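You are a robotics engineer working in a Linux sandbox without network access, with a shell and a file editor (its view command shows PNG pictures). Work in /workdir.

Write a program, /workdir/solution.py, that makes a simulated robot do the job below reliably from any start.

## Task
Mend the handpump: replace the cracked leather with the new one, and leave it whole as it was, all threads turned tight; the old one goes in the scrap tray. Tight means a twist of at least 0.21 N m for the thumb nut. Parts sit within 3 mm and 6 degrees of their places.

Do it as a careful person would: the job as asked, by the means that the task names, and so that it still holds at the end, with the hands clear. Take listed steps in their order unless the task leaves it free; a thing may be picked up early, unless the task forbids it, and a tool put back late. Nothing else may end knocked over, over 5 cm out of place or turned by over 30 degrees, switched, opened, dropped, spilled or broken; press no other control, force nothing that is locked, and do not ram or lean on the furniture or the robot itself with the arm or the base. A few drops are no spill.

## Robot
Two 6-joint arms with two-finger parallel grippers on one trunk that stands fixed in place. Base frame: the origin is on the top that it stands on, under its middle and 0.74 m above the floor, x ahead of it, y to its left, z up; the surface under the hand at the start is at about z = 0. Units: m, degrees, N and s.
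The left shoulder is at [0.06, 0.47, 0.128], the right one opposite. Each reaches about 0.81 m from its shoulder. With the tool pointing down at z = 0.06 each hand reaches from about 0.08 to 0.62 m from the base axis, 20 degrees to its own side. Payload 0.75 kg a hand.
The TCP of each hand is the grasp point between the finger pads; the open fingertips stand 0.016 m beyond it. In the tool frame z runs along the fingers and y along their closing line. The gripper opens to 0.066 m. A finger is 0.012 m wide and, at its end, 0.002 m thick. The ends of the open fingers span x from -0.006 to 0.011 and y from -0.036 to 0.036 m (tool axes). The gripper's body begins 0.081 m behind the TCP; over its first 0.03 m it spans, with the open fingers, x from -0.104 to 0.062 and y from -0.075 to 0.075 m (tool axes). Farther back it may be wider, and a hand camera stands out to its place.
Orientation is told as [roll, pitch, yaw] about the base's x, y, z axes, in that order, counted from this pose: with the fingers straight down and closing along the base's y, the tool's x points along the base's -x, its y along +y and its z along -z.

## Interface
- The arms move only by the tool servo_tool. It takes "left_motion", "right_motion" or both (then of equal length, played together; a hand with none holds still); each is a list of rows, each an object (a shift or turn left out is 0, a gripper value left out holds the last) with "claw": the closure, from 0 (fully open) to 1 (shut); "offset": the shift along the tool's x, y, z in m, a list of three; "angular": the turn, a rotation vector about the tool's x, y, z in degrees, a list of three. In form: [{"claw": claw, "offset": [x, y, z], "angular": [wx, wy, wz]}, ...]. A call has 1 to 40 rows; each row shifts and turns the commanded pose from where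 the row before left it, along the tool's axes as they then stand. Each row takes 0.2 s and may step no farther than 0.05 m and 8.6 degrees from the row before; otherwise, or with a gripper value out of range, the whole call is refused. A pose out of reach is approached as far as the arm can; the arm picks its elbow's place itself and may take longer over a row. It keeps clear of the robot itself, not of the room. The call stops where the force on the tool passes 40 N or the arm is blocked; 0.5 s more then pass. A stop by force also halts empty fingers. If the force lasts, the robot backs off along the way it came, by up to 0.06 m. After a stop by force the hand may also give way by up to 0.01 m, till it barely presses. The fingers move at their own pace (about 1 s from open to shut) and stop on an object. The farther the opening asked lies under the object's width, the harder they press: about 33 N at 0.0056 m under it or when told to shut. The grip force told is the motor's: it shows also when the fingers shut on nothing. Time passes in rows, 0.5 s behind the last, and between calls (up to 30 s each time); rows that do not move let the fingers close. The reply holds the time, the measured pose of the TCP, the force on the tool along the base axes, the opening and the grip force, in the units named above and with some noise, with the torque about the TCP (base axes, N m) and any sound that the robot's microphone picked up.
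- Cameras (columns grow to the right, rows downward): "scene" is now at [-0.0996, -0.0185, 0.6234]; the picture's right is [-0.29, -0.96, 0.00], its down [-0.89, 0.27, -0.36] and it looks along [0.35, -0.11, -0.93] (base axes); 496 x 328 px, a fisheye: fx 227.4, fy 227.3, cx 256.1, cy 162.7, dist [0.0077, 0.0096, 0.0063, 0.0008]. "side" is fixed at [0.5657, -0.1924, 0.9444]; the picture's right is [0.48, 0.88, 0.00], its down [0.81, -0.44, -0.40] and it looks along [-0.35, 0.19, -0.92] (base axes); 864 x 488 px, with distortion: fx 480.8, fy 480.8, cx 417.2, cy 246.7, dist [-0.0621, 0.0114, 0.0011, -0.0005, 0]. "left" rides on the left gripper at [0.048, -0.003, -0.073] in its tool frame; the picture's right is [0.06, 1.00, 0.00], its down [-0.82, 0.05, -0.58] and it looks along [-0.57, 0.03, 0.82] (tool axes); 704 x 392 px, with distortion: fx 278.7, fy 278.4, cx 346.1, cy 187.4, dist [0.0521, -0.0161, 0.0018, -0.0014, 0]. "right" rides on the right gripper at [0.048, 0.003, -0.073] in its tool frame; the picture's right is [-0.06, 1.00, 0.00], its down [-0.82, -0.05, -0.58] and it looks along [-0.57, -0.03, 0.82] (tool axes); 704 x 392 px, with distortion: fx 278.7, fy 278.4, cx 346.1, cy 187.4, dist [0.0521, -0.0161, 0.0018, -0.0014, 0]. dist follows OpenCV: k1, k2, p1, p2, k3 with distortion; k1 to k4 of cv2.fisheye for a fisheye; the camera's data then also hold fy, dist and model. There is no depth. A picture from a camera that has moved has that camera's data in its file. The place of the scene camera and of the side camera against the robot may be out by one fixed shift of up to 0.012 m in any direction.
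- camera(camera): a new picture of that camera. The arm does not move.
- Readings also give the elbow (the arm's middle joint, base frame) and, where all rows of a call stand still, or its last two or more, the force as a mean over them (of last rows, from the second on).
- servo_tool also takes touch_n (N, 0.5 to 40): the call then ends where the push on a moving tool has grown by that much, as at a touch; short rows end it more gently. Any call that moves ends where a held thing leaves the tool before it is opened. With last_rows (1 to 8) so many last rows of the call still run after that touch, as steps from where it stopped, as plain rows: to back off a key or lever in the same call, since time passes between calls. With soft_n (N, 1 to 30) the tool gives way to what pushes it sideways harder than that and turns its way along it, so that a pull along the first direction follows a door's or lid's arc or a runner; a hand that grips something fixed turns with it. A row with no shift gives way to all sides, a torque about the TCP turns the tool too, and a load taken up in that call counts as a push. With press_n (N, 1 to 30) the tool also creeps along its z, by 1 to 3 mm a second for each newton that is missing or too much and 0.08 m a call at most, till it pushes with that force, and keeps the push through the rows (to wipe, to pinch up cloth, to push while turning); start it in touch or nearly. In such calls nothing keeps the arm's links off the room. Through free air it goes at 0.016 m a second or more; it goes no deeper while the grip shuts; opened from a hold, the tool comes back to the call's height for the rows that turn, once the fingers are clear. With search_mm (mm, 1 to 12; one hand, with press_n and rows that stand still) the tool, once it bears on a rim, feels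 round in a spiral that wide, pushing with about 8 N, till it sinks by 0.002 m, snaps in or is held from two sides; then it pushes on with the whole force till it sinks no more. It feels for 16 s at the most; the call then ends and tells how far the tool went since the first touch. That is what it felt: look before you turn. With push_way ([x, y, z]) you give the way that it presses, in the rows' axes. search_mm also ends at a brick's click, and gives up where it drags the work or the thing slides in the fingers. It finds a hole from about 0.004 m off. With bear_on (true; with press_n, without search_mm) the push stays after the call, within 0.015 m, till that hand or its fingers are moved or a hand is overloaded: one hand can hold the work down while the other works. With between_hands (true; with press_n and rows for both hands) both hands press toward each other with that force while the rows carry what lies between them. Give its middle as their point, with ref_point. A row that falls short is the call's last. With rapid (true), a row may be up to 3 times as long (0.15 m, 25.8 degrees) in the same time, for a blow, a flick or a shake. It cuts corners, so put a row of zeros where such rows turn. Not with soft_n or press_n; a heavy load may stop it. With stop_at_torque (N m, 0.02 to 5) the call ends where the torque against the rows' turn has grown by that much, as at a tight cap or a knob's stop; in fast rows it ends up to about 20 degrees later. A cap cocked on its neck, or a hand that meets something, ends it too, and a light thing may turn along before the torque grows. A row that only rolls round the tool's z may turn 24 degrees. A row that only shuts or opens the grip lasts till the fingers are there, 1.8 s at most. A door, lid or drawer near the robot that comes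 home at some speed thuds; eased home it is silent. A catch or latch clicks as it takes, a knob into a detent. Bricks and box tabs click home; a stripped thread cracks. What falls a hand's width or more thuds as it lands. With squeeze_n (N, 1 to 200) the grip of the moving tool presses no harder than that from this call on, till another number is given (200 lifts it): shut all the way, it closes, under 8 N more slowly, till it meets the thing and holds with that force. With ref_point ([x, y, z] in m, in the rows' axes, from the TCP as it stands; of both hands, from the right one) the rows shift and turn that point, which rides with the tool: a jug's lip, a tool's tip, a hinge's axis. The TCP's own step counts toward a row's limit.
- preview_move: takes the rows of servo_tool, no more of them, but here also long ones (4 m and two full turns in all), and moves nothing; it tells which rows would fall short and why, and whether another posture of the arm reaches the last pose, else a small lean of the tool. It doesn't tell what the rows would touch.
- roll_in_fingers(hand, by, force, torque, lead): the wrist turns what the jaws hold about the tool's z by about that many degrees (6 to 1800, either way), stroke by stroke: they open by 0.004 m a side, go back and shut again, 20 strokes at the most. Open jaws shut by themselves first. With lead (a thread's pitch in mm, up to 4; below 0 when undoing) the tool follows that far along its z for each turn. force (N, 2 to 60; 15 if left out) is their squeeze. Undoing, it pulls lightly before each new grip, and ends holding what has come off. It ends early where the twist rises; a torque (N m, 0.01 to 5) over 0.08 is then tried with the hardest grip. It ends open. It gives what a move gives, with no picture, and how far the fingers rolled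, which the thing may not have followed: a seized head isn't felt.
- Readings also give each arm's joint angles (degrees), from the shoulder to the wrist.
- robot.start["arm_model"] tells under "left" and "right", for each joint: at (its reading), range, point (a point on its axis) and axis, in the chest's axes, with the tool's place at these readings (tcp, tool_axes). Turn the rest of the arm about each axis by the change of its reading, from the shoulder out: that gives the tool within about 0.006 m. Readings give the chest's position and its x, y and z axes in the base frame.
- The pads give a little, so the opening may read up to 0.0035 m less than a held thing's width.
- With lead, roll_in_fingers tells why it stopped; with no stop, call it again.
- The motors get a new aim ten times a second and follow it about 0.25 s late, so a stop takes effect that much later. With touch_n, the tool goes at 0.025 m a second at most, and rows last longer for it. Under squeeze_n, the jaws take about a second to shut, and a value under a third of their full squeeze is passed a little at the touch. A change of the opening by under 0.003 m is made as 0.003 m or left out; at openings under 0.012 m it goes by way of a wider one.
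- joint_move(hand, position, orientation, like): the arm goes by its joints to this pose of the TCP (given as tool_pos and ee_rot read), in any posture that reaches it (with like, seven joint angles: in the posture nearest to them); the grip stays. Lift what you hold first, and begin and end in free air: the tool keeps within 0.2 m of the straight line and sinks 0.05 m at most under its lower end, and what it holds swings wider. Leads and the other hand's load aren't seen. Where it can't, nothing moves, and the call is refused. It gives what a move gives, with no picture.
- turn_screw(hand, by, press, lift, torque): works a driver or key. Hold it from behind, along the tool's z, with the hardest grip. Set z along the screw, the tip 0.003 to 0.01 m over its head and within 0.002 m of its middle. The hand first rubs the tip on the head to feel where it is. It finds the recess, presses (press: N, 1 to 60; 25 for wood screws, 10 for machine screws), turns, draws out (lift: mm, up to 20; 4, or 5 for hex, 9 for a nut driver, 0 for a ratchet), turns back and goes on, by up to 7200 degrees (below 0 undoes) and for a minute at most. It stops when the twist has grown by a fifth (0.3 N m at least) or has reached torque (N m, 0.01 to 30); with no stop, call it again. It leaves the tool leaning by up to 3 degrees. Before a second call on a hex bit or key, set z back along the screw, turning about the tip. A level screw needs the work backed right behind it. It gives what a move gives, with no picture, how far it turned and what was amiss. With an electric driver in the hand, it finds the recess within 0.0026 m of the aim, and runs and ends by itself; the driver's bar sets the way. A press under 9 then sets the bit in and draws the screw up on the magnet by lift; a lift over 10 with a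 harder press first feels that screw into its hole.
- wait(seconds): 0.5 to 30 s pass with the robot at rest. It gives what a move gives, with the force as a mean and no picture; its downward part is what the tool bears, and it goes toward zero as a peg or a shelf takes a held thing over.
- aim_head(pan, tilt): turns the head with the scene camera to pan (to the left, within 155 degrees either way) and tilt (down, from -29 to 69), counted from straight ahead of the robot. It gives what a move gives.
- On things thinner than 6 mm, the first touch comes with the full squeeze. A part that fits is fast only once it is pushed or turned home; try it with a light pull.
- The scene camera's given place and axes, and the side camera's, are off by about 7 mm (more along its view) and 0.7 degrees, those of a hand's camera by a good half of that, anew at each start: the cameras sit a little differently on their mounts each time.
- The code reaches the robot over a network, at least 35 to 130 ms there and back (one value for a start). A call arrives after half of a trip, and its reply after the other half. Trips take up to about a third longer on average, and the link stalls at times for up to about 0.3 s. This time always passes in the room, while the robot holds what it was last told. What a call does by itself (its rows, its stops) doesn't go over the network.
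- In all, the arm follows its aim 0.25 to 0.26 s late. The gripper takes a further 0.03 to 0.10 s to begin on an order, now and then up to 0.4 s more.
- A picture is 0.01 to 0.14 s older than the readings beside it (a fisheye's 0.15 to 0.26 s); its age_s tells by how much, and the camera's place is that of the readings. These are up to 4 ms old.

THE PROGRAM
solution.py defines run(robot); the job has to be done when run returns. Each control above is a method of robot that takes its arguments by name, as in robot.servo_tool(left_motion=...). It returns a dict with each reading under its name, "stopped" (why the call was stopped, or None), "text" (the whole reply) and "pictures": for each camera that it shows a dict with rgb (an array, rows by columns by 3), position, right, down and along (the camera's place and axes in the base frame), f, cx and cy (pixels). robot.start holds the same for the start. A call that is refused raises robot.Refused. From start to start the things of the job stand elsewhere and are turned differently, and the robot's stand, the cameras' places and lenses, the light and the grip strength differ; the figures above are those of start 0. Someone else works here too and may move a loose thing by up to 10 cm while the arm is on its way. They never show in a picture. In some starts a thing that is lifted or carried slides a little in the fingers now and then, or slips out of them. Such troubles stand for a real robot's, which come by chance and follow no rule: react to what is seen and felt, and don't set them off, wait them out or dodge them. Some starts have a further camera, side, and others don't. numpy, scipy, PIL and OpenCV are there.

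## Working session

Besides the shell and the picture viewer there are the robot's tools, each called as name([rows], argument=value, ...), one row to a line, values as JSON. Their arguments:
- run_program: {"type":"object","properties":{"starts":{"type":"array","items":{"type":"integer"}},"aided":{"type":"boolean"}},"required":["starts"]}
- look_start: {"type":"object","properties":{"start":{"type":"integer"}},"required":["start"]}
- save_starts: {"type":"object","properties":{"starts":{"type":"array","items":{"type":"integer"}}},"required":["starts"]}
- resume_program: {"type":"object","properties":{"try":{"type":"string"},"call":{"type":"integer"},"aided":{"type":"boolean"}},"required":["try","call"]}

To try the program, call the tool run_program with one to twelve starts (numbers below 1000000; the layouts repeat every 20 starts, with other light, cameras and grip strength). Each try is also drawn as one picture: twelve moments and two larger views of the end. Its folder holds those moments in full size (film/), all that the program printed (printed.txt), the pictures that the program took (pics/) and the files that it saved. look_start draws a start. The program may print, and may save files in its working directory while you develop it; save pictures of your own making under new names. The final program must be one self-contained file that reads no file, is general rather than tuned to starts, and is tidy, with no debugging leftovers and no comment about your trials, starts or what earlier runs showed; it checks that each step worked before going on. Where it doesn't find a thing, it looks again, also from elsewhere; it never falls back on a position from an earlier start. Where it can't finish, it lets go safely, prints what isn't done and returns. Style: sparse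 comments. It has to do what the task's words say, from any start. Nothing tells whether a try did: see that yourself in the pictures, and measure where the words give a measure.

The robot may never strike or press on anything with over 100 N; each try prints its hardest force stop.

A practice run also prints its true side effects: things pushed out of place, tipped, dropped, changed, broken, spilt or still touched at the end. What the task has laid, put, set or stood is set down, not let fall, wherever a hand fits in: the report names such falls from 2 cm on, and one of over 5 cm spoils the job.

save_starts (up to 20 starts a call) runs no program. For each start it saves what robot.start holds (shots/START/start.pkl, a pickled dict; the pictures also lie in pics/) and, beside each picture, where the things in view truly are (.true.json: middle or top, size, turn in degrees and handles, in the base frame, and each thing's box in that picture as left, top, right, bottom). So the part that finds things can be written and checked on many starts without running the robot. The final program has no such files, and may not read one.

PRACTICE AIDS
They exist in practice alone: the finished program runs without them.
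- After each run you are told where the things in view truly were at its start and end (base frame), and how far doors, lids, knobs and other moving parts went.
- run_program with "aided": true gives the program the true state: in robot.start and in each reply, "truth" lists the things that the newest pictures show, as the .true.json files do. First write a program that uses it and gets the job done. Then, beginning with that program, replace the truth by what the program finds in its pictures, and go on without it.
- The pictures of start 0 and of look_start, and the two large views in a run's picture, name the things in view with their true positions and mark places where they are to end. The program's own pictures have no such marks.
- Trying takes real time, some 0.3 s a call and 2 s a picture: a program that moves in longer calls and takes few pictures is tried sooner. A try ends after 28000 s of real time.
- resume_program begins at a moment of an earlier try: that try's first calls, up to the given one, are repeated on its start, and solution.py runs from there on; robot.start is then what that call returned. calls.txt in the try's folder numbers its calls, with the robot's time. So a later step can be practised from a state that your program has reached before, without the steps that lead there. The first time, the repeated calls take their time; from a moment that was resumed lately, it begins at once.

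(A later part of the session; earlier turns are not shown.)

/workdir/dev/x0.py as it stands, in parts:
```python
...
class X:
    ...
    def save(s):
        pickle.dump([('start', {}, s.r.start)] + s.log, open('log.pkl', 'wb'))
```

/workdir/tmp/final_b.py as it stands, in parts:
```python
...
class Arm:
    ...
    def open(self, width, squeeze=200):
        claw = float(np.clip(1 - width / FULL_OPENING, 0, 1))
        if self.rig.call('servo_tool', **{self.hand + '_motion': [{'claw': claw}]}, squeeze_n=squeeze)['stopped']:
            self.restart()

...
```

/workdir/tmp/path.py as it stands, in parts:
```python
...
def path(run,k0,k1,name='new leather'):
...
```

```bash
cd /workdir; cat src/d_rig.py src/c_kin.py
```

```text
# ---------------------------------------------------------------- the robot, and where its hands truly are

FULL_OPENING = 0.066
SOFTNESS = np.array([0, 0.2, 0.145, 0.7, 0.7, 0])  # how far a joint sags from its aim for each N m
DRAG = np.array([0.1, 0.95, 0.33, 0.1, 0.15, 0.12])  # how far a joint that has slid trails its aim
JUMP = np.array([0.12, 0.24, 0.18, 0.3, 0.3, 0.3])  # the least that a sticking joint moves
LEVERS = np.array([8.0, 8.0, 6.0, 3.5, 3.5, 0.8])  # mm at the fingers for each degree
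NEUTRAL = np.array([0.0, 0, 60, 0, 90, 0])
SHOULDER, WRIST = np.eye(6)[[1, 5]]
ARM_DOUBT = np.r_[1.2, 1.0, 1.0, 2.5, 2.5, 2.5, 0.003, 0.003, 0.004, 0.3, 0.3, 0.3, 0.1, 0.1, [0.001] * 3, [0.15] * 3]
DOUBT = np.r_[0.015, 0.015, 2.0, ARM_DOUBT, ARM_DOUBT]
OFFSETS, MOUNT, SAG, REST = slice(0, 6), slice(6, 12), slice(12, 14), slice(14, 20)


class Rig:
    """Keeps a Kalman filter over the pump's place and each arm's errors, fed by the fits of the pictures.

    An arm's errors: an offset of each joint, the camera's seat on the hand, the sag of shoulder and
    elbow under load, and a rest that holds only near the present pose. Poses are in the pump's frame.
    """

    def __init__(self, robot):
        self.robot, self.reply = robot, robot.start
        self.state, self.cover = np.zeros(len(DOUBT)), np.diag(DOUBT ** 2)
        self.arms = [Arm(self, hand, 3 + k * len(ARM_DOUBT)) for k, hand in enumerate(HANDS)]
        for arm in self.arms:
            arm.errors[SAG] = 0.03, 0.2

    def call(self, name, **arguments):
        try:
            reply = getattr(self.robot, name)(**arguments)
        except self.robot.Refused as refusal:
            raise Trouble(f'the robot refused a call ({refusal})')
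        if 'left_tool_pos' in reply:
            self.reply = reply
            for arm in self.arms:
                arm.read(arm.told(reply))
        return reply

    def picture(self, camera):
        return Picture(self.call('camera', camera=camera)['pictures'][camera])

    def base(self):
        """The robot's base frame."""
        return inv(pose((*self.state[:2], 0), spin('z', self.state[2])))

    def learn(self, predict, fit_with, accept):
        """Fits the pose that predict() gives from the state, and takes the result in if it is accepted."""
        frame, slope = predict(), np.zeros((6, len(self.state)))
        for k, step in enumerate(0.01 * DOUBT):
            self.state[k] += step
            slope[:, k] = gap(predict(), frame) / step
            self.state[k] -= step
        cover = slope @ self.cover @ slope.T
        fit = fit_with(frame, cover)
        if not accept(fit):
            return False
        gain = self.cover @ slope.T @ np.linalg.inv(cover)
        self.state += gain @ gap(fit.frame, frame)
        self.cover -= gain @ (cover - fit.cover) @ gain.T
        self.cover = (self.cover + self.cover.T) / 2
        return True


class Arm:
    def __init__(self, rig, hand, first):
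        self.rig, self.hand, self.chain = rig, hand, Chain(rig.reply, hand)
        self.span = slice(first, first + len(ARM_DOUBT))
        self.seat, self.held = None, None
        self.bias, self.drag = np.zeros(6), DRAG
        self.read(self.told(rig.reply))
        self.restart()
        self.seen_at = self.joints
        self.home = self.chain.solve(pose((0.24, 0.42 * np.sign(self.chain.shoulder[1]), 0.32), DOWN), NEUTRAL)

    @property
    def errors(self):
        return self.rig.state[self.span]

    @property
    def opening(self):
        return self.rig.reply[self.hand + '_grip_width']

    @property
    def force(self):
        """The upward force on the tool and its load."""
        return self.rig.reply[self.hand + '_wrist_force'][2] + self.burden

    @property
    def torque(self):
        """The twist against turning clockwise."""
        return self.rig.reply[self.hand + '_ft_torque'][2]

    @property
    def burden(self):
        return self.held.weight if self.held else 0

    def told(self, reply):
        turn = Rotation.from_euler('xyz', reply[self.hand + '_ee_rot'], degrees=True).as_matrix()
        return pose(reply[self.hand + '_tool_pos'], turn @ DOWN)

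    def read(self, tool):
        near = np.delete(self.rig.reply[self.hand + '_joint angles'], 2)
        joints = self.chain.solve(tool, near)
        self.joints = near if joints is None else joints
        self.load = self.torques(self.joints)[1:3]

    def torques(self, joints):
        frames = self.chain.frames(joints)
        return self.chain.loads(frames) - self.burden * np.degrees(self.chain.jacobian(frames)[2])

    def bend(self):
        return self.errors[OFFSETS] + np.r_[0, self.errors[SAG] * self.load, 0, 0, 0]

    def frames(self, joints):
        """Where the links and the tool truly are at these readings."""
        frames = self.chain.frames(joints + self.bend())
        return self.rig.base() @ np.array(frames[:6] + [nudged(frames[6], self.errors[REST])])

    def tool(self):
        return self.frames(self.joints)[6]

    def mount(self):
        return nudged(self.seat, self.errors[MOUNT])

    def camera(self):
        return self.tool() @ self.mount()

    def joints_for(self, tool, near=NEUTRAL):
        """The readings at which the tool truly is at that pose, or None."""
        bend = self.bend()
        joints = self.chain.solve(nudged(inv(self.rig.base()) @ tool, -self.errors[REST]), near + bend)
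        return None if joints is None else joints - bend

    def forget(self):
        """Lets the local rest of the error fade by how far the arm went since its last picture."""
        share = np.exp(-(0.02 + norm((self.joints - self.seen_at) * LEVERS) / 80))
        rest = np.arange(self.span.start, self.span.stop)[REST]
        self.rig.state[rest] *= share
        self.rig.cover[rest] *= share
        self.rig.cover[:, rest] *= share
        self.rig.cover[rest, rest] += (1 - share ** 2) * ARM_DOUBT[REST] ** 2
        self.seen_at = self.joints

    def picture(self):
        picture = self.rig.picture(self.hand)
        if self.seat is None:
            self.seat = inv(self.told(self.rig.reply)) @ picture.told
        self.forget()
        return picture

    def send(self, aims, rest=0, **options):
        """Commands a chain of joint aims, one row each, then some still rows. Tells what stopped it, if anything."""
        tools = [self.chain.frames(joints)[6] for joints in [self.aim] + aims]
        steps = [inv(a) @ b for a, b in zip(tools, tools[1:])] + [np.eye(4)] * rest
        rows = [{'offset': step[:3, 3].tolist(), 'angular': rotvec(step).tolist()} for step in steps]
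        for first in range(0, len(rows), 40):
            reply = self.rig.call('servo_tool', **{self.hand + '_motion': rows[first:first + 40]}, **options)
            self.aim = aims[min(first + 40, len(aims)) - 1]
            stop = reply['stopped'] or ('out of reach' in reply['text'] and 'out of reach')
            if stop:
                self.restart()
            self.check_grip()
            if stop:
                return stop
        return None

    def check_grip(self):
        if self.held and self.opening < 0.4 * self.held.grip.width:
            thing = self.let_go()
            thing.lost = True
            raise Trouble(f'the {thing.name} slipped out of the fingers')

    def restart(self):
        """After a stop the robot holds the tool where it is."""
        self.aim = self.holding_aim(self.joints)

    def holding_aim(self, joints):
        return joints + self.bias - SOFTNESS * self.torques(joints)

    def anchor(self):
        """In free air, sets the robot's commanded pose outright, since rows only shift it and it drifts."""
        aim = self.holding_aim(self.joints)
        tool = self.chain.frames(aim)[6]
        angles = Rotation.from_matrix(tool[:3, :3] @ DOWN).as_euler('xyz', degrees=True)
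        with contextlib.suppress(Trouble):
            self.rig.call('joint_move', hand=self.hand, position=tool[:3, 3].tolist(), orientation=angles.tolist(),
                          like=np.insert(aim, 2, 0).tolist())
            self.aim = aim
        self.check_grip()

    def follow(self, path, rest=1, free=True):
        """Goes along joint readings, aiming each joint ahead by its sag and friction.

        In free air the lag that is left at the end corrects both, and nothing may stop the arm.
        """
        aims, joints, start, way = [], self.joints, self.joints, np.zeros(6)
        for point in path:
            going = np.abs(point - joints) > 0.3 * JUMP
            way, joints = np.where(going, np.sign(point - joints), way), np.where(going, point, joints)
            aims.append(self.holding_aim(joints) + way * self.drag)
        if len(path) == 1:
            aims[0] += way * np.maximum(0.3 * JUMP - way * (aims[0] - self.aim), 0)
        stop = self.send(aims, rest)
        if free:
            if stop:
                raise Trouble(f'the {self.hand} arm was stopped ({stop})')
            lag = self.aim - self.holding_aim(self.joints)
            slid = (way != 0) & (np.abs(self.joints - start) > 0.5 * JUMP)
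            excess = np.where(slid, lag - way * self.drag, lag - np.clip(lag, -self.drag - JUMP, self.drag + JUMP))
            self.bias = self.bias + 0.45 * excess
            self.drag = np.clip(self.drag + 0.25 * way * excess, 0.4 * DRAG, 1.8 * DRAG)
        return stop

    def move(self, goal, pace=0.01, rest=1, free=True):
        """Goes straight to a pose."""
        start, path = self.tool(), [self.joints]
        way = gap(goal, start)
        count = int(np.ceil(max(norm(way[:3]) / pace, norm(way[3:]) / 5, 1)))
        for k in range(count):
            path.append(self.joints_for(nudged(start, way * (k + 1) / count), path[-1]))
            if path[-1] is None or self.chain.room(path[-1]) < 0:
                raise Trouble(f'the {self.hand} arm does not reach far enough')
        return self.follow(path[1:], rest, free)

    def settle(self, goal, side=0.6, height=1.5, turn=0.8, point=(0, 0, 0), tries=12):
        """Brings a point of the tool to where it is at the goal pose, within so many mm and degrees.

        Each try moves those joints whose jumps are likely to leave the least error.
        """
        if norm(gap(goal, self.tool()) / [0.004, 0.004, 0.004, 3, 3, 3]) > 1:
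            self.move(goal)
        scale = 1 / np.array([side / 1000, side / 1000, height / 1000, turn, turn, turn])
        for attempt in range(tries):
            frames = self.frames(self.joints)
            frames[6] = frames[6] @ pose(point)
            miss = gap(goal @ pose(point), frames[6]) * scale
            if max(norm(miss[:2]), abs(miss[2]), norm(miss[3:])) < 1 + 0.05 * attempt:
                return
            slope, options = self.chain.jacobian(frames) * scale[:, None], []
            for chosen in np.array(list(itertools.product((0, 1), repeat=6)))[1:]:
                move = np.linalg.lstsq(slope * chosen, miss, rcond=1e-4)[0]
                move = chosen * np.sign(move) * np.clip(np.abs(move), JUMP, 4)
                options.append((norm(miss - slope @ move) ** 2 + norm(slope * chosen * 0.4 * JUMP) ** 2, move))
            move = min(options, key=lambda option: option[0])[1]
            count = int(max(np.abs(move * LEVERS).max() / 10, np.abs(move).sum() / 5)) + 1
            self.follow([self.joints + move * (k + 1) / count for k in range(count)])
            if self.force > 22:
                self.rise(0.02)
                raise Trouble(f'the {self.hand} hand met something')

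    def push(self, goal, step=0.002, force=10):
        """Goes straight up or down to a pose in short steps, unless something holds it back. Tells how far it stays from it."""
        left = goal[2, 3] - self.tool()[2, 3]
        way, left = np.sign(left), abs(left)
        short = left
        for _ in range(int(left / step) + 10):
            short = max(min(short, left) - step, left - 0.014)
            stop = self.move(shifted(goal, -way * short * Z), step / 2, rest=2, free=False)
            if not stop and -way * self.force > force:
                stop = self.send([self.aim], 3)
            left = way * (goal[2, 3] - self.tool()[2, 3])
            if stop or left < 0.0005 or -way * self.force > force:
                break
        return left

    def raised(self, goal, height):
        """The pose from which the shoulder alone brings the tool down by this height to the goal."""
        joints = self.joints_for(goal, self.joints)
        if joints is None:
            raise Trouble(f'the {self.hand} arm does not reach far enough')
        return self.frames(joints + SHOULDER * height / self.chain.jacobian(self.frames(joints))[2, 1])[6]

    def dip(self, done):
        """Sinks by the shoulder alone, with the other joints at ease so that they stay as they stick."""
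        aim = self.holding_aim(self.joints)
        aim[1] = max(self.aim[1], aim[1] + self.drag[1] - 0.3)
        for step in range(1, 14):
            if self.send([aim + 0.2 * step * SHOULDER], 2) or self.force > 10 or done():
                break

    def feel_in(self):
        """Presses lightly down and feels round until the held thing slides onto its pin."""
        down = (-self.tool()[2, :3]).tolist()
        self.rig.call('servo_tool', **{self.hand + '_motion': [{}, {}]}, press_n=8, search_mm=4, push_way=down)
        self.restart()
        self.check_grip()

    def rise(self, height, way=Z):
        """Goes straight up or out or, where the arm is too short for that, lifts by the shoulder."""
        top = self.joints_for(shifted(self.tool(), height * way), self.joints)
        if top is not None and self.chain.room(top) > 2:
            return self.move(shifted(self.tool(), height * way), 0.006, free=False)
        lift = SHOULDER * height / self.chain.jacobian(self.frames(self.joints))[2, 1]
        return self.follow([self.joints + lift * share for share in np.linspace(0.2, 1, 5)], free=False)

    def relax(self):
        self.follow([self.joints], free=False)

    def twist(self, angle, pace=20, **options):
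        """Turns the last joint alone, until it stands so far clockwise."""
        way = WRIST * (angle * self.chain.sense - self.aim[5])
        count = int(abs(way[5]) / pace) + 1
        return self.send([self.aim + way * (k + 1) / count for k in range(count)], **options)

    def open(self, width, squeeze=200):
        claw = float(np.clip(1 - width / FULL_OPENING, 0, 1))
        if self.rig.call('servo_tool', **{self.hand + '_motion': [{'claw': claw}]}, squeeze_n=squeeze)['stopped']:
            self.restart()

    def hold(self, thing):
        thing.frame, thing.holder, thing.seated, self.held = inv(self.tool()) @ thing.frame, self, False, thing

    def let_go(self):
        thing = self.held
        thing.frame, thing.holder, self.held = thing.pose, None, None
        thing.left_at = thing.frame
        return thing

# ---------------------------------------------------------------- the arm's joints

LINKS = np.array([(0, 0, 0), (0, 0, 0), (0.0595, 0, 0.3), (0, 0, 0.2), (0, 0, 0.1), (0, 0, 0.1048), (0, 0, 0.095)])
MASSES = ((1, (0.02, 0, 0.2), 0.8), (2, (0, 0, 0.1), 0.32), (3, (0, 0, 0.05), 0.41),
          (4, (0, 0, 0.04), 0.11), (5, (-0.015, 0, 0), 0.6))


def spin(axis, angle):
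    c, s = np.cos(np.radians(angle)), np.sin(np.radians(angle))
    return np.array([[c, 0, s], [0, 1, 0], [-s, 0, c]] if axis == 'y' else [[c, -s, 0], [s, c, 0], [0, 0, 1]])


class Chain:
    def __init__(self, start, hand):
        model = start['arm_model'][hand]
        self.shoulder = np.add(start['chest position'], model['point'][1])
        self.sense = np.sign(model['axis'][0][2])
        self.limits = np.delete(model['range'], 2, 0).T

    def frames(self, joints):
        """The frames of the six links and of the tool."""
        frame, out = pose(self.shoulder), []
        for link, axis, angle in zip(LINKS, 'zyyzyzz', [*joints, 0]):
            frame = frame @ pose(link, spin(axis, angle * self.sense if axis == 'z' else angle))
            out.append(frame)
        return out

    def axes(self, frames):
        return np.array([f[:3, 1] if axis == 'y' else f[:3, 2] * self.sense for f, axis in zip(frames, 'zyyzyz')])

    def jacobian(self, frames):
        """How the tool moves for each degree of each joint."""
        axes = self.axes(frames)
        return np.c_[np.radians(np.cross(axes, frames[6][:3, 3] - [f[:3, 3] for f in frames[:6]])), axes].T

    def loads(self, frames):
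        """The torque of the arm's weight at each joint."""
        places = np.array([apply(frames[link], place) for link, place, _ in MASSES])
        forces = np.array([-9.81 * mass * Z for _, _, mass in MASSES])
        return np.array([np.cross(places[max(k - 1, 0):] - frames[k][:3, 3], forces[max(k - 1, 0):]).sum(0) @ axis
                         for k, axis in enumerate(self.axes(frames))])

    def solve(self, tool, near):
        """The joint angles for a tool pose that lie nearest to `near`, or None out of reach."""
        wrist = apply(tool, [0, 0, -LINKS[5:, 2].sum()]) - self.shoulder
        upper, fore, length = norm(LINKS[2]), LINKS[3:5, 2].sum(), norm(wrist)
        if not 0.1 < length < upper + fore - 1e-5:
            return None
        crank = np.degrees(np.arctan2(LINKS[2, 0], LINKS[2, 2]))
        bend = np.degrees(np.arccos((length ** 2 - upper ** 2 - fore ** 2) / (2 * upper * fore)))
        rise = np.degrees(np.arccos((length ** 2 + upper ** 2 - fore ** 2) / (2 * upper * length)))
        swing, lift = heading(wrist), np.degrees(np.arccos(wrist[2] / length)) - rise - crank
        rest = (spin('z', swing) @ spin('y', lift + bend + crank)).T @ tool[:3, :3]
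        roll, twist = heading(rest[:2, 2]), heading(rest[2, :2] * [-1, 1])
        pitch = np.degrees(np.arccos(np.clip(rest[2, 2], -1, 1)))
        senses = np.array([self.sense, 1, 1, self.sense, 1, self.sense])
        options = [senses * [swing, lift, bend + crank, roll + flip, pitch * sign, twist + flip]
                   for flip, sign in ((0, 1), (180, -1))]
        return min((near + wrap(option - near) for option in options), key=lambda joints: np.abs(joints - near)[3:5].sum())

    def room(self, joints):
        """Degrees left to a joint's end, the stretched elbow, the straight wrist or the hand meeting the forearm."""
        return min((joints - self.limits[0]).min(), (self.limits[1] - joints).min(), joints[2] - 20, joints[4] - 10,
                   max(101 - joints[4], 135 - abs(joints[5])))
```

```bash
cd /workdir; cat src/b_world.py; cat dev/dbg.py dev/mk.sh dev/replay.py dev/sheet.py dev/res.py; head -c 1500 dev/upset.py
```

```text
# ---------------------------------------------------------------- shapes of the things
# The pump's frame: on the table under the valve's pin, x away from the spout, y along the studs.
# Each part's frame is the middle of its underside.

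STUD_Y, STUD_TOP, PIN_TOP, SEAT_TOP, BARREL_FOOT, FLANGE_TOP = 0.064, 0.159, 0.064, 0.042, 0.030, 0.142
LEATHER_HEIGHT, NUT_HEIGHT, HANDLE_HEIGHT, PEG_SHOULDER, TRAY_FLOOR = 0.005, 0.016, 0.1397, 0.020, 0.004
FLANGE_HEIGHT, THREAD, PITCH, STROKE, FINGERTIP, WALL_X = 0.1028, 0.008, 0.00125, 0.04, 0.0166, 0.39


def lozenge(middle, end):
    """Outline of a flange: a round middle and a round ear at each stud."""
    bend = np.arcsin((middle - end) / STUD_Y)
    arcs = [(middle, 0, -bend, bend), (end, STUD_Y, bend, np.pi - bend),
            (middle, 0, np.pi - bend, np.pi + bend), (end, -STUD_Y, np.pi + bend, 2 * np.pi - bend)]
    return np.array([(radius * np.cos(a), y + radius * np.sin(a))
                     for radius, y, first, last in arcs for a in np.linspace(first, last, 11 if y else 6)])


def disc(radius, z0, z1, colour, edges='tbs', at=(0, 0), **more):
    return Solid(circle(radius, *at, 36 if radius > 0.006 else 16), z0, z1, colour, edges, **more)


def dot(radius, z, colour, at=(0, 0)):
    return disc(radius, z, z + 1e-4, colour, 't', at)


def rod(radius, z0, z1, tip, colour, tip_colour, at=(0, 0)):
    return [disc(radius, z0, z1 - 0.002, colour, 's', at),
            disc(radius, z1 - 0.002, z1, tip_colour, 't', at, top=circle(tip, *at, 16))]


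def level(height):
    """The frame for a solid that lies along x."""
    return pose(height * Z, rot(90 * Y))


def block(x0, x1, y, z0, z1):
    return Solid(box(x0, x1, -y, y), z0, z1, 'finger', '')


def finger_shape(opening):
    solids = []
    for side in (-1, 1):
        def section(x0, x1, y0, y1):
            return box(x0, x1, *sorted((side * (opening / 2 + y0), side * (opening / 2 + y1))))
        waist = section(-0.0173, 0.0181, 0.0043, 0.0222)
        solids += [Solid(waist, -0.03, FINGERTIP, 'finger', 'ts', top=section(-0.0013, 0.0087, 0, 0.0018)),
                   Solid(section(-0.03, 0.026, 0.007, 0.03), -0.085, -0.03, 'finger', '', top=waist),
                   Solid(section(0.01, 0.032, 0.005, 0.028), -0.068, -0.05, 'finger', '')]
    return solids


def barrel_shape(stroke):
    return [disc(0.029, 0, FLANGE_HEIGHT, 'red', 's'),
            Solid(lozenge(0.0307, 0.0146), FLANGE_HEIGHT, 0.1114, 'red'),
            *(dot(0.0051, 0.1114, 'hole', at) for at in STUDS),
            disc(0.008, -0.058, -0.025, 'red', 's', frame=level(0.0836)),
            disc(0.008, 0, 0.023, 'red', '', frame=pose((-0.0665, 0, 0.062), rot(20 * Y))),
            disc(0.0095, 0.1114, 0.12, 'brass', ''),
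            disc(0.003, 0.12, HANDLE_HEIGHT + stroke, 'steel', ''),
            disc(0.0091, -0.0315, 0.0315, 'wood', 's', frame=level(HANDLE_HEIGHT + stroke))]


def leather_shape(colour):
    return [disc(0.022, 0, LEATHER_HEIGHT, colour, 't'), dot(0.0036, LEATHER_HEIGHT, 'bore')]


def moved(solids, frame):
    """The solids as they lie in the frame's outer frame."""
    out = [copy.copy(solid) for solid in solids]
    for solid in out:
        solid.low, solid.high = apply(frame, solid.low), apply(frame, solid.high)
        solid.along, solid.normals = solid.along @ frame[:3, :3].T, solid.normals @ frame[:3, :3].T
        solid.offsets = solid.offsets + solid.normals @ frame[:3, 3]
    return out


def unshaded(solids):
    """The solids with all their edges and their sides as bright as their ends, as when a brass part lies tipped over."""
    out = [copy.copy(solid) for solid in solids]
    for solid in out:
        solid.edges, solid.colours = 'tbs', solid.colours[[1, 1]]
    return out


def skin(solids):
    """Points all over the solids' faces."""
    points = []
    for solid in solids:
        run = np.r_[0, np.cumsum(np.linalg.norm(solid.along, axis=1))]
        height = norm(solid.high[0] - solid.low[0])
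        pitch = np.clip(run[-1] / 40, 0.003, 0.016)
        index = np.interp(np.arange(0, run[-1], pitch), run, np.arange(len(run)))
        rings = [solid.at(index, index * 0 + share) for share in np.linspace(0, 1, int(height / max(pitch, 0.006)) + 2)]
        middle = solid.high.mean(0)
        shares = np.arange(0, 1, max(pitch, 0.006) / np.linalg.norm(solid.high - middle, axis=1).max())
        points += rings + [middle + (rings[-1] - middle) * share for share in shares]
    points = np.vstack(points)
    return points[np.unique(np.round(points / 0.003), axis=0, return_index=True)[1]]


STUDS = (0, STUD_Y), (0, -STUD_Y)
BARREL_SIDES = [(x, side * y, z) for x, y, z in ((-0.79, 0.47, 0.39), (-0.6, 0.73, -0.33), (0.97, 0.24, -0.03))
                for side in (-1, 1)]
BASE = [Solid(box(-0.0797, 0.0596, -0.1096, 0.1096), 0.001, 0.0172, 'wood'),
        Solid([(-0.0748, 0), (-0.0627, -0.0095), (-0.0627, 0.0095)], 0.0172, 0.0173, 'paint', 't'),
        Solid(lozenge(0.0398, 0.0148), 0.019, 0.0292, 'iron'),
        disc(0.036, 0.0292, 0.034, 'iron', ''),
        disc(0.017, 0.0292, SEAT_TOP, 'brass', 't', side='shade'),
        *(dot(0.0033, SEAT_TOP, 'bore', apply(pose(turn=rot((30 + 60 * k) * Z)), 0.0095 * X)[:2]) for k in range(6)),
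        *rod(0.0028, SEAT_TOP, PIN_TOP, 0.0017, 'knurl', 'brass'),
        *(solid for at in STUDS for solid in rod(0.0037, 0.0292, STUD_TOP, 0.0029, 'steel', 'thread', at))]
NUT = [disc(0.0083, 0, 0.006, 'brass', 'B', side='shade'), disc(0.0148, 0.006, NUT_HEIGHT, 'brass', 'TBs', side='knurl'),
       dot(0.0043, NUT_HEIGHT, 'bore'), disc(0.0043, -1e-4, 0, 'bore', 'B')]
WEIGHT = [disc(0.016, 0, 0.007, 'brass', 'TB', side='shade'), disc(0.009, 0.007, 0.024, 'brass', 'Ts', side='knurl'),
          dot(0.0034, 0.024, 'bore'), disc(0.0034, -1e-4, 0, 'bore', 'B')]
PEG_BOARD = [Solid(box(-0.03, 0.03, -0.028, 0.028), 0, 0.0084, 'wood'), disc(0.008, 0.0084, PEG_SHOULDER, 'wood', ''),
             disc(0.003, PEG_SHOULDER, 0.024, 'wood', '')]
TRAY = [Solid(box(-0.051, 0.051, -0.04, 0.04), 0, TRAY_FLOOR, 'tin', 't'),
        *(Solid(box(-length, length, width - 0.0025, width), 0, 0.025, 'tin', 't', frame=pose(turn=rot(angle * Z)))
          for length, width, angles in ((0.05, 0.044, (0, 180)), (0.039, 0.0547, (90, 270))) for angle in angles)]
LEAFLET = [Solid(box(-0.095, 0.096, -0.211, 0.211), 0, 0.262, 'paper', top=box(0.056, 0.058, -0.211, 0.211))]
MUG = [disc(0.04, 0, 0.086, 'paper', 'ts')]
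HAND = [block(-0.03, 0.032, 0.076, -0.125, -0.079), block(-0.065, -0.03, 0.02, -0.135, -0.095),
        block(-0.11, -0.055, 0.023, -0.14, -0.09), block(-0.03, 0.04, 0.035, -0.225, -0.125),
        block(0.03, 0.064, 0.018, -0.09, -0.057), block(-0.034, -0.03, 0.04, -0.135, -0.093)]
FOREARM = [block(-0.04, 0.04, 0.04, -0.03, 0.32)]
MAST, MAST_MARGIN = (disc(radius, 0, 0.4, 'finger', top=circle(radius, -0.08)) for radius in (0.025, 0.04))
TRUNK = [disc(0.045, 0, 0.03, 'finger'), MAST,
         *(disc(radius, 0, 0.11, 'finger', at=(x, y)) for radius, x in ((0.11, 0.06), (0.09, -0.08)) for y in (-0.47, 0.47))]


# ======== dev only
import pickle, time, os, traceback
np.set_printoptions(precision=2, suppress=True, linewidth=220)
LOG, TRACE, JOB, DEPTH, LOG0 = [], [], [], [0], []
def mm(g): return (np.asarray(g) * ([1e3, 1e3, 1e3, 1, 1, 1] if len(g) == 6 else 1e3)).round(1)
def note(*a): TRACE.append('#%d %s%s' % (len(LOG), ' ' * DEPTH[0], ' '.join(map(str, a))))
_call = Rig.call
def call(self, name, **kw):
    r = _call(self, name, **kw)
    LOG.append((name, kw, {k: ({c: {a: b for a, b in p.items() if a != 'rgb'} for c, p in v.items()} if k == 'pictures' else v) for k, v in r.items()}))
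    if 'text' in r and name != 'camera':
        ex = [l for l in r['text'].split('\n') if not any(l.startswith(k) for k in ('clock', 'left_', 'right_', 'chest', 'head', 'left joints allow', 'right joints allow', 'stops so far'))]
        if ex or r['stopped']: note('!!', name, ' | '.join(ex)[:400])
    return r
Rig.call = call
def truth(name):
    for n, kw, r in LOG[::-1][:3]:
        if r.get('truth'):
            c = [t['centre'] for t in LOG0[0] if 'plunger' in t['name']][0]
            return ' '.join('T%s%s' % (tuple(int(round(x)) for x in 1e3 * np.r_[np.subtract(t['centre'], c)[:2], t['foot_top_z'][0]]), t['tilt'] or '') for t in r['truth'] if name.replace('left ', '').replace('right ', '') in t['name'] and 'foot_top_z' in t)
def brief(a): return getattr(a, 'name', None) or getattr(a, 'hand', None) or (mm(a[:3, 3]) if getattr(a, 'shape', 0) == (4, 4) else a if isinstance(a, (int, float, str)) else getattr(a, '__name__', ''))
def wrapm(cls, name, after=None, before=True):
    f = getattr(cls, name)
    def g(self, *a, **k):
        n = len(LOG)
        if before: note(name, *map(brief, a), 't=%.0f' % JOB[0].rig.reply['clock']); DEPTH[0] += 1
        try: r = f(self, *a, **k)
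        except Trouble as e:
            if before: note('TROUBLE', e)
            raise
        finally: DEPTH[0] -= before
        if after: after(self, r, len(LOG) - n, *a, **k)
        return r
    setattr(cls, name, g)
def st(arm):
    r = arm.rig.reply
    return 'F%s T%s w%.1f g%.0f' % (r[arm.hand + '_wrist_force'], r[arm.hand + '_ft_torque'], arm.opening * 1e3, r[arm.hand + '_grasp_force'])
for n in ('survey', 'seek', 'scan', 'take', 'put', 'carry', 'undo', 'run_down', 'tighten', 'sight_barrel'):
    if hasattr(Job, n): wrapm(Job, n)
wrapm(Job, 'plan', lambda s, r, n, *a: note('plan', brief(a[1]), r and (r[0].hand, 'lean %.0f' % np.degrees(np.arccos(np.clip(-r[1][2, 2], -1, 1))), mm(r[2][:3, 3]))), False)
wrapm(Bench, 'drive', lambda s, r, n, arm, goal: note('drive', arm.hand, n, mm(arm.tool()[:3, 3]), 'miss', mm(gap(arm.frames(goal)[6], arm.tool())[:3]), 'q', arm.joints.round(), 'bias', arm.bias[1:5].round(2), 'drag', arm.drag[1:3].round(2)), False)
wrapm(Arm, 'settle', lambda s, r, n, goal, *a, point=(0, 0, 0), **k: note('settle', n, mm(gap(goal @ pose(point), s.tool() @ pose(point)))), False)
wrapm(Arm, 'open', lambda s, r, n, w, *a: note('open', w, st(s)), False)
wrapm(Arm, 'twist', lambda s, r, n, w, *a, **k: note('twist %.0f -> %.1f aim %.1f' % (w, s.joints[5] * s.chain.sense, s.aim[5] * s.chain.sense), st(s), r), False)
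wrapm(Arm, 'feel_in', lambda s, r, n: note('feel_in at', mm(s.held.pose[:3, 3]), st(s)), False)
wrapm(Arm, 'dip', lambda s, r, n, d: note('dip', n, 'at', mm(s.held.pose[:3, 3]), st(s)), False)
_push, _move = Arm.push, Arm.move
def push(self, goal, *a, **k):
    rows = []
    def move(s, g, *a, **k):
        r = _move(s, g, *a, **k); e = gap(g, s.tool()) * 1e3
        rows.append('%.1f/%.1f/%.1f/%.0f' % ((s.tool()[2, 3] - goal[2, 3]) * 1e3, -e[2], norm(e[:2]), s.force)); return r
    Arm.move = move
    try: return _push(self, goal, *a, **k)
    finally: Arm.move = _move; note('push h/lag/side/F', *rows)
Arm.push = push
_fit, _learn, _look = Bench.fit, Rig.learn, Bench.study
def fit(self, picture, camera, arm, thing, frame, cover):
    f = _fit(self, picture, camera, arm, thing, frame, cover)
    p = arm.tool() @ f.frame if thing.holder else f.frame
    note(' fit', thing.name, 's%.2f n%d u%.1f' % (f.support, f.count, f.surprise), 'd', mm(gap(f.frame, frame)), 'at', mm(p[:3, 3]), 'tilt %.1f' % tilt(p), truth(thing.name) or '')
    return f
def learn(self, predict, fit_with, accept):
    def fw(*a):
        f = fit_with(*a); note(' learn', predict.__name__, 's%.2f n%d u%.1f' % (f.support, f.count, f.surprise), mm(gap(f.frame, f.start)), '' if accept(f) else 'NO'); return f
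    return _learn(self, predict, fw, accept)
def look(self, picture, arm, *things):
    r = _look(self, picture, arm, *things)
    LOG[-1][2]['dev'] = dict(hand=arm.hand, cam=arm.camera(), mount=arm.mount(), opening=arm.opening, base=self.rig.base(), things=[(t.name, t.pose, t.lost, t.seated, bool(t.holder)) for t in self.things])
    return r
Bench.fit, Rig.learn, Bench.study = fit, learn, look
_init = Job.__init__
def init(self, robot): JOB.append(self); LOG0.append(robot.start.get('truth')); _init(self, robot)
Job.__init__ = init
_run = run
def run(robot):
    try: _run(robot)
    except Exception: note(traceback.format_exc().replace("\n", " | ")[-600:]); print(traceback.format_exc()[-700:])
    finally:
        open('trace.txt', 'w').write('\n'.join(TRACE) + '\n'); pickle.dump(LOG, open('log.pkl', 'wb'))
        print('calls', len(LOG), 'pictures', sum(n == 'camera' for n, _, _ in LOG), 'cpu %.0f' % time.process_time())
#!/bin/bash
cd /workdir; cat src/[a-z]_*.py "$@" > solution.py; python3 -m py_compile solution.py
import pickle,sys,glob
run,a,b,name=sys.argv[1],int(sys.argv[2]),int(sys.argv[3]),sys.argv[4]
L=pickle.load(open(glob.glob(f'/workdir/runs/{run}*/log.pkl')[0],'rb'))
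calls=[(k,L[k-1][0],L[k-1][1]) for k in range(a+1,b+1)]
open('/workdir/solution.py','w').write(f'''CALLS={calls!r}
def run(robot):
    for k,n,kw in CALLS:
        r=getattr(robot,n)(**kw)
        if n=='camera': continue
        p=robot.camera(camera='scene')
        print(k,n,r['clock'],r['stopped'],[(t['centre'],t.get('tilt'),t.get('yaw')) for t in p['truth'] if {name!r} in t['name']])
''')
# sheet.py RUN FROM TO STEP [COLS] : contact sheet of the program's pictures by index
import sys,glob,os
from PIL import Image,ImageDraw
run=sys.argv[1]; a,b,s=map(int,sys.argv[2:5]); cols=int(sys.argv[5]) if len(sys.argv)>5 else 5
fs=sorted(glob.glob(f'/workdir/runs/{run}*/pics/*.png'),key=lambda f:int(os.path.basename(f).split('_')[0]))[a:b:s]
w=1500//cols; h=w*392//704; rows=(len(fs)+cols-1)//cols
im=Image.new('RGB',(w*cols,h*rows))
for k,f in enumerate(fs):
    p=Image.open(f).convert('RGB').resize((w,h)); ImageDraw.Draw(p).text((3,3),'%d %s'%(a+k*s,os.path.basename(f)[:-4]),fill=(255,255,0)); im.paste(p,(k%cols*w,k//cols*h))
im.save('/workdir/tmp/a.png')
# res.py RUN CALL STEP [extra.py]: builds solution.py that goes on from a moment of a try (arms in free air)
import pickle,sys,glob,os,numpy as np
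run,k,step=sys.argv[1],int(sys.argv[2]),int(sys.argv[3])
L=pickle.load(open(glob.glob(f'/workdir/runs/{run}*/log.pkl')[0],'rb'))
dev=[r['dev'] for n,kw,r in L[:k] if 'dev' in r][-1]
s=int(glob.glob(f'/workdir/runs/{run}*/')[0].split('start')[1].strip('/'))
S=pickle.load(open(f'/workdir/shots/{s%20}/start.pkl','rb'))
T0=[t for t in L[13][2]['truth'] if 'plunger' in t['name']]
extra=open(sys.argv[4]).read() if len(sys.argv)>4 else 'def prepare(job): pass\n'
open('/workdir/tmp/res_x.py','w').write(f'''
{extra}
class Proxy:
    def __init__(s, r): s.r = r; s.start = {{'arm_model': {S['arm_model']!r}, **r.start, 'chest position': {list(S['chest position'])!r}, 'truth': {T0!r}}}
    def __getattr__(s, n): return getattr(s.r, n)
def survey(self):
    B = inv(np.array({dev['base'].tolist()!r})); self.rig.state[:3] = *B[:2, 3], heading(B[:, 0])
    for t, (n, p, lost, seated, held) in zip(self.things, {[(n,p.tolist(),bool(a),bool(b),bool(c)) for n,p,a,b,c in dev['things']]!r}):
        t.frame, t.lost, t.seated = np.array(p), lost, seated
    self.on_peg = {step} < 8
    self.rig.call('wait', seconds=1)
    for arm in self.arms:
        arm.anchor(); arm.open(FULL_OPENING); self.sight_fingers(arm)
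    picture = self.head_picture(HEAD_VIEWS[0])
    self.overview = self.table_view(picture, self.bodies(self.rig.base() @ picture.told, None))
    self.overview.tones[:] = np.where((cv2.dilate(np.uint8(self.overview.tones[..., RED] > 0.3), np.ones((35, 35))) > 0)[..., None], UNSEEN, self.overview.tones)
    for arm in self.arms[::-1]: self.sight_pump(arm)
    prepare(self)
Job.survey = survey
_steps = Job.steps
Job.steps = lambda self: _steps(self)[{step}:{os.environ.get('END','')}]
_run2 = run
def run(robot): _run2(Proxy(robot))
''')
os.system('/workdir/dev/mk.sh dev/dbg.py tmp/res_x.py')

# ======== dev only: lays things on their side or head, then has them righted
def upset(self, thing, leans):
    own = thing.recoveries
    for lean in leans:
        try:
            if thing.lost: self.seek(thing)
            thing.recoveries = lambda: [(0, spin('y', lean))]
            found = self.plan(thing, LYING)
            if not found: print('no plan to upset', thing.name, lean); break
            self.take(thing, *found[:2]); self.put(thing.holder, thing, LYING)
        except Trouble as e:
            print('upset failed', thing.name, e)
            thing.recoveries = own
            if thing.holder: thing.bound_for = LYING if thing.fallen else ASIDE; return
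            break
        finally: thing.recoveries = own
        note('UPSET', thing.name, lean, truth(thing.name))
    thing.lost = True
    thing.frame = pose((*thing.frame[:2, 3] + 0.02, 0))
_arrived = Job.arrived
def arrived(self, thing, goal): return _arrived(self, thing, goal) and not (goal is ASIDE and thing.symmetric and thing.fallen)
Job.arrived = arrived
_found = Bench.found
def found(self, thing, frame):
    _found(self, thing, frame); note('found', thing.name, mm(frame[:3, 3]), 'tilt %.0f' % np.degrees(np.arccos(np.clip(frame[2, 2], -1, 1))), 'seated' * thing.seated, truth(thing.name))
Bench.found = found
_steps = Job.steps
def steps(self):
    s = _steps(self); odd = int(abs(self.rig.reply['right_tool_pos'][0]) * 1e4) % 2
    plan = ((95,), (95, 155), (100,)) if odd else ((95, 155), (60,), (100,
```

```bash
cd /workdir; ls runs/051_start715/pics | tail -80 | tr '\n' ' '; echo; cut -c1-150 runs/051_start715/calls.txt | tail -120 | head -70
```

```text
497_left.json 497_left.png 499_left.json 499_left.png 501_left.json 501_left.png 516_left.json 516_left.png 523_left.json 523_left.png 525_left.json 525_left.png 527_left.json 527_left.png 529_left.json 529_left.png 549_left.json 549_left.png 555_left.json 555_left.png 559_left.json 559_left.png 566_scene.json 566_scene.png 570_left.json 570_left.png 574_left.json 574_left.png 581_right.json 581_right.png 585_right.json 585_right.png 589_right.json 589_right.png 594_scene.json 594_scene.png 598_left.json 598_left.png 602_left.json 602_left.png 608_right.json 608_right.png 613_right.json 613_right.png 617_right.json 617_right.png 622_scene.json 622_scene.png 626_left.json 626_left.png 630_left.json 630_left.png 634_left.json 634_left.png 638_left.json 638_left.png 643_left.json 643_left.png 649_scene.json 649_scene.png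 653_left.json 653_left.png 657_left.json 657_left.png 661_left.json 661_left.png 665_left.json 665_left.png 672_scene.json 672_scene.png 676_left.json 676_left.png 680_left.json 680_left.png 685_scene.json 685_scene.png 689_left.json 689_left.png 693_left.json 693_left.png 
519 955.1 s servo_tool
520 955.9 s servo_tool
521 956.0 s camera
522 966.9 s joint_move
523 975.5 s servo_tool
524 976.4 s joint_move
525 982.6 s servo_tool
526 983.4 s servo_tool
527 983.5 s camera
528 990.2 s joint_move
529 997.2 s servo_tool
530 998.0 s servo_tool
531 998.0 s camera
532 1003.6 s joint_move
533 1012.0 s servo_tool
534 1012.8 s servo_tool
535 1012.8 s camera
536 1019.0 s joint_move
537 1026.4 s servo_tool
538 1027.8 s aim_head
539 1028.9 s wait
540 1029.0 s camera
541 1031.1 s joint_move
542 1037.5 s servo_tool
543 1038.3 s servo_tool
544 1038.3 s camera
545 1042.1 s joint_move
546 1045.5 s servo_tool
547 1046.3 s servo_tool
548 1046.3 s camera
549 1056.0 s joint_move
550 1064.6 s servo_tool
551 1065.6 s joint_move
552 1072.0 s servo_tool
553 1072.7 s servo_tool
554 1072.8 s camera
555 1079.1 s joint_move
556 1085.3 s servo_tool
557 1086.1 s servo_tool
558 1086.2 s camera
559 1091.6 s joint_move
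560 1099.6 s servo_tool
561 1100.4 s servo_tool
562 1100.4 s camera
563 1106.7 s joint_move
564 1115.3 s servo_tool
565 1117.0 s aim_head
566 1118.1 s wait
567 1118.2 s camera
568 1119.9 s joint_move
569 1126.1 s servo_tool
570 1126.9 s servo_tool
571 1126.9 s camera
572 1132.6 s joint_move
573 1140.8 s servo_tool
574 1141.5 s servo_tool
575 1141.6 s camera
576 1152.2 s joint_move
577 1159.0 s servo_tool
578 1159.8 s servo_tool
579 1159.8 s camera
580 1167.4 s joint_move
581 1172.4 s servo_tool
582 1173.2 s servo_tool
583 1173.2 s camera
584 1178.6 s joint_move
585 1184.8 s servo_tool
586 1185.5 s servo_tool
587 1185.6 s camera
588 1190.1 s joint_move
```

```bash
cd /workdir; python3 dev/sheet.py 051_start715 170 200 1 5; cat dev/fake.py | head -40; cat dev/ed.py; cat dev/tr.sh
```

```text
exec(open('/workdir/dev/lib.py').read())
TR={}
for s in range(20):
    T={}
    for f in glob.glob(f'/workdir/shots/{s}/pics/*.true.json'):
        for t in json.load(open(f))['things']: T[t['name']]=t
    TR[s]=T
class Fake:
    Refused=ValueError
    def __init__(s,k): s.start=pickle.load(open(f'/workdir/shots/{k}/start.pkl','rb'))
class OV:
    grid=np.array([[[9,9,0.]]])
    def layer(s,*a): return np.zeros((1,1))
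def fake(k):
    j=Job(Fake(k)); T=TR[k]
    j.rig.state[:2]=T['pump plunger']['centre'][:2]; B=j.rig.base()
    for th,n,y0 in ((j.tray,'scrap tray',0),(j.pegs,'peg board',0),(j.leaflet,'handpump leaflet',90)):
        if n not in T: print('missing',n); T[n]=dict(centre=[.13,-.13] if 'tray' in n else T['new leather']['centre'],yaw=0)
        th.frame=B@pose((*T[n]['centre'][:2],0),spin('z',T[n]['yaw']+y0)); th.lost=False
    j.leather.frame=j.pegs.frame@pose(.02*Z); j.leather.lost=False; j.overview=OV()
    for a in j.arms: a.joints=a.home.copy(); a.seat=pose((.048,0,-.073),np.array([[0,1,0],[-.82,0,-.57],[-.57,0,.82]]).T)
    return j
def sub(f,a,b):
    f='/workdir/src/'+f+'.py'; s=open(f).read(); assert s.count(a)==1,(f,a,s.count(a)); open(f,'w').write(s.replace(a,b))
def between(f,a,z,b):
    """replace from a up to (not including) z; z None = end"""
    f='/workdir/src/'+f+'.py'; s=open(f).read(); assert s.count(a)==1,(f,a,s.count(a)); i=s.index(a); j=len(s) if z is None else s.index(z,i+1); open(f,'w').write(s[:i]+b+s[j:])
#!/bin/bash
# tr.sh RUN FROM TO [grep -v pattern]
awk -v a=$2 -v b=$3 '{n=substr($1,2)+0; if(n>=a&&n<=b) print}' /workdir/runs/$1*/trace.txt | grep -Ev "${4:-^$}" | sed -E 's/\[ +/[/g; s/ +\]/]/g; s/([0-9.]) +/\1 /g; s/\. / /g; s/\.\]/]/g; s/, None\)/)/g' | cut -c1-${W:-200}Traceback (most recent call last):
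    fh = fp.fileno()
         ^^^^^^^^^
AttributeError: '_idat' object has no attribute 'fileno'

During handling of the above exception, another exception occurred:

Traceback (most recent call last):
  File "/workdir/dev/sheet.py", line 10, in <module>
    im.save('/workdir/tmp/a.png')
    ~~~~~~~^^^^^^^^^^^^^^^^^^^^^^
ValueError: cannot write empty image
```

View /workdir/tmp/a.png

```bash
cd /workdir; python3 dev/sheet.py 051_start715 60 90 1 5; ls runs/051_start715/pics/*.png | wc -l
```

```text
111
```

View /workdir/tmp/a.png

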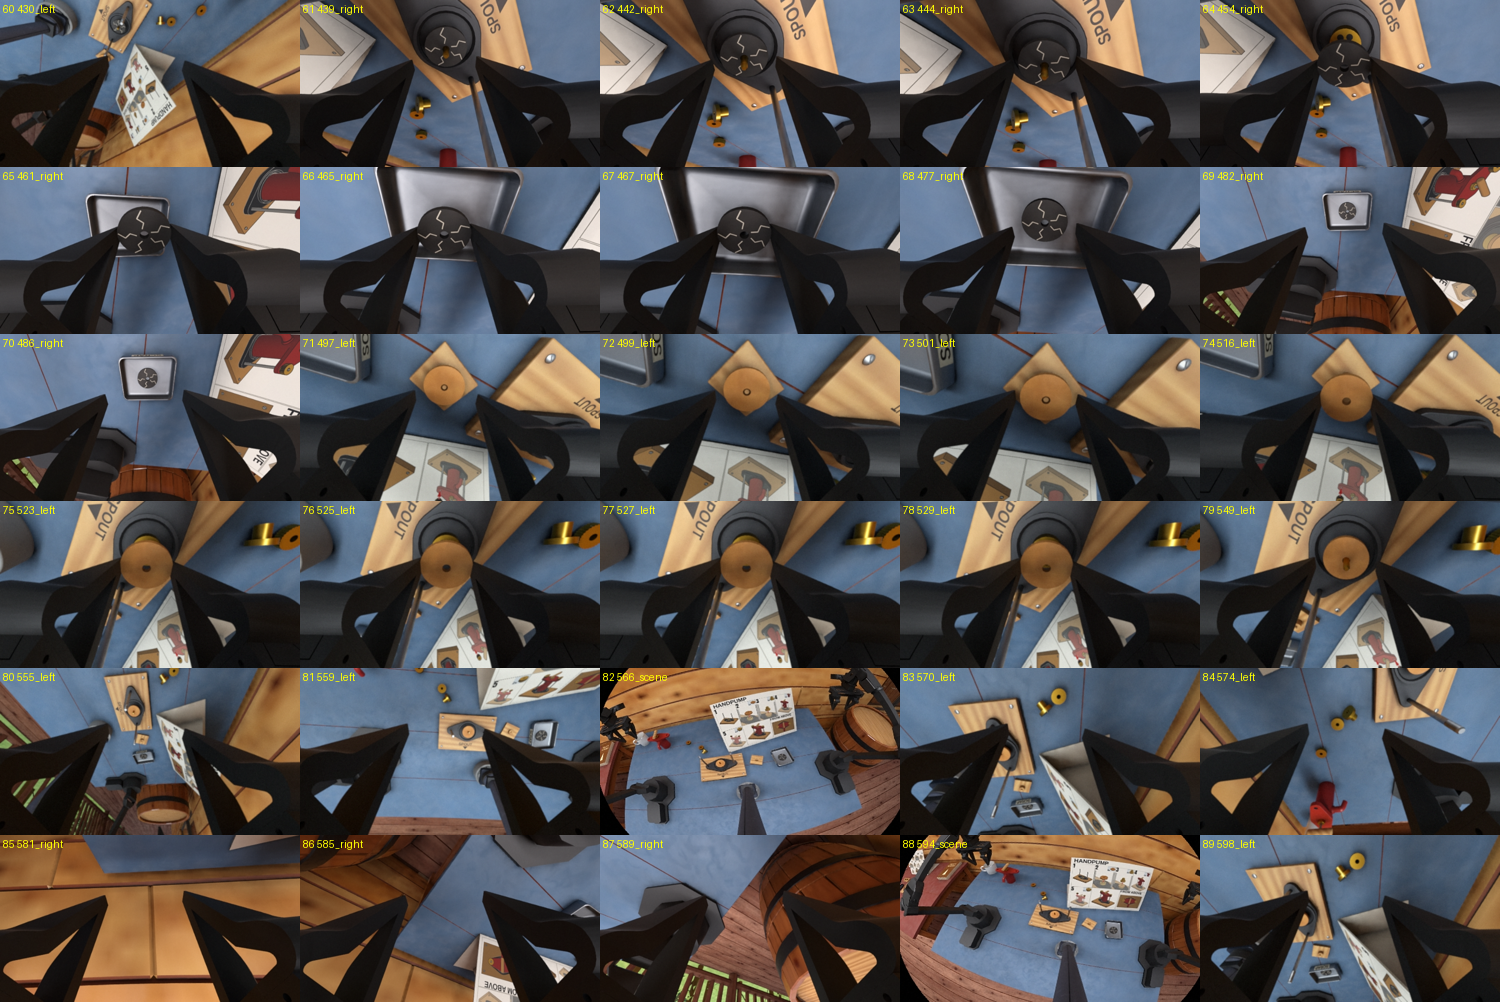

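```bash
cd /workdir; python3 - <<'E'
import glob,os
from PIL import Image,ImageDraw
fs=sorted(glob.glob('runs/051_start715/pics/*.png'),key=lambda f:int(os.path.basename(f).split('_')[0]))
print([os.path.basename(f)[:-4] for f in fs[50:62]])
idx=[57,58,59,60,83,84,107,110]
im=Image.new('RGB',(704*2,392*4))
for k,i in enumerate(idx):
    p=Image.open(fs[i]).convert('RGB').resize((704,392)); ImageDraw.Draw(p).text((3,3),os.path.basename(fs[i]),fill=(255,255,0)); im.paste(p,(k%2*704,k//2*392))
im.save('tmp/a.png')
E
sed -n 385,415p runs/051_start715/calls.txt | tr '\n' ';'; tail -52 runs/051_start715/calls.txt | tr '\n' ';'
```

```text
['361_left', '363_left', '378_left', '385_left', '387_left', '398_left', '408_left', '410_left', '412_left', '422_left', '430_left', '439_right']
385 675.5 s joint_move;386 679.7 s servo_tool;387 681.9 s joint_move;388 686.2 s servo_tool;389 691.0 s servo_tool;390 693.6 s servo_tool;391 693.7 s camera;392 695.5 s servo_tool;393 696.5 s servo_tool;394 696.6 s camera;395 698.3 s servo_tool;396 698.4 s camera;397 700.2 s servo_tool;398 701.6 s servo_tool;399 703.2 s servo_tool;400 704.8 s servo_tool;401 706.3 s servo_tool;402 707.9 s servo_tool;403 709.5 s servo_tool;404 711.1 s servo_tool;405 712.6 s servo_tool;406 712.7 s camera;407 718.0 s servo_tool;408 718.8 s joint_move;409 721.0 s servo_tool;410 729.6 s servo_tool;411 733.0 s servo_tool;412 733.0 s camera;413 736.2 s joint_move;414 738.2 s servo_tool;415 740.2 s servo_tool;587 1185.6 s camera;588 1190.1 s joint_move;589 1198.7 s servo_tool;590 1200.9 s servo_tool;591 1202.2 s aim_head;592 1203.4 s wait;593 1203.5 s camera;594 1205.3 s joint_move;595 1209.5 s servo_tool;596 1210.2 s servo_tool;597 1210.3 s camera;598 1226.0 s joint_move;599 1229.9 s servo_tool;600 1230.7 s servo_tool;601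 1230.8 s camera;602 1239.4 s joint_move;603 1244.4 s servo_tool;604 1245.2 s servo_tool;605 1245.2 s camera;606 1250.1 s joint_move;607 1255.5 s servo_tool;608 1256.3 s servo_tool;609 1256.3 s camera;610 1260.5 s joint_move;611 1269.1 s servo_tool;612 1271.3 s servo_tool;613 1272.3 s aim_head;614 1273.5 s wait;615 1273.5 s camera;616 1275.5 s joint_move;617 1284.1 s servo_tool;618 1284.8 s servo_tool;619 1284.9 s camera;620 1295.3 s joint_move;621 1300.3 s servo_tool;622 1301.0 s servo_tool;623 1301.1 s camera;624 1308.7 s joint_move;625 1316.7 s servo_tool;626 1317.7 s aim_head;627 1318.9 s wait;628 1319.0 s camera;629 1320.7 s joint_move;630 1329.3 s servo_tool;631 1330.0 s servo_tool;632 1330.1 s camera;633 1339.6 s joint_move;634 1345.6 s servo_tool;635 1346.4 s servo_tool;636 1346.4 s camera;637 1362.4 s joint_move;638 1366.6 s servo_tool;
```

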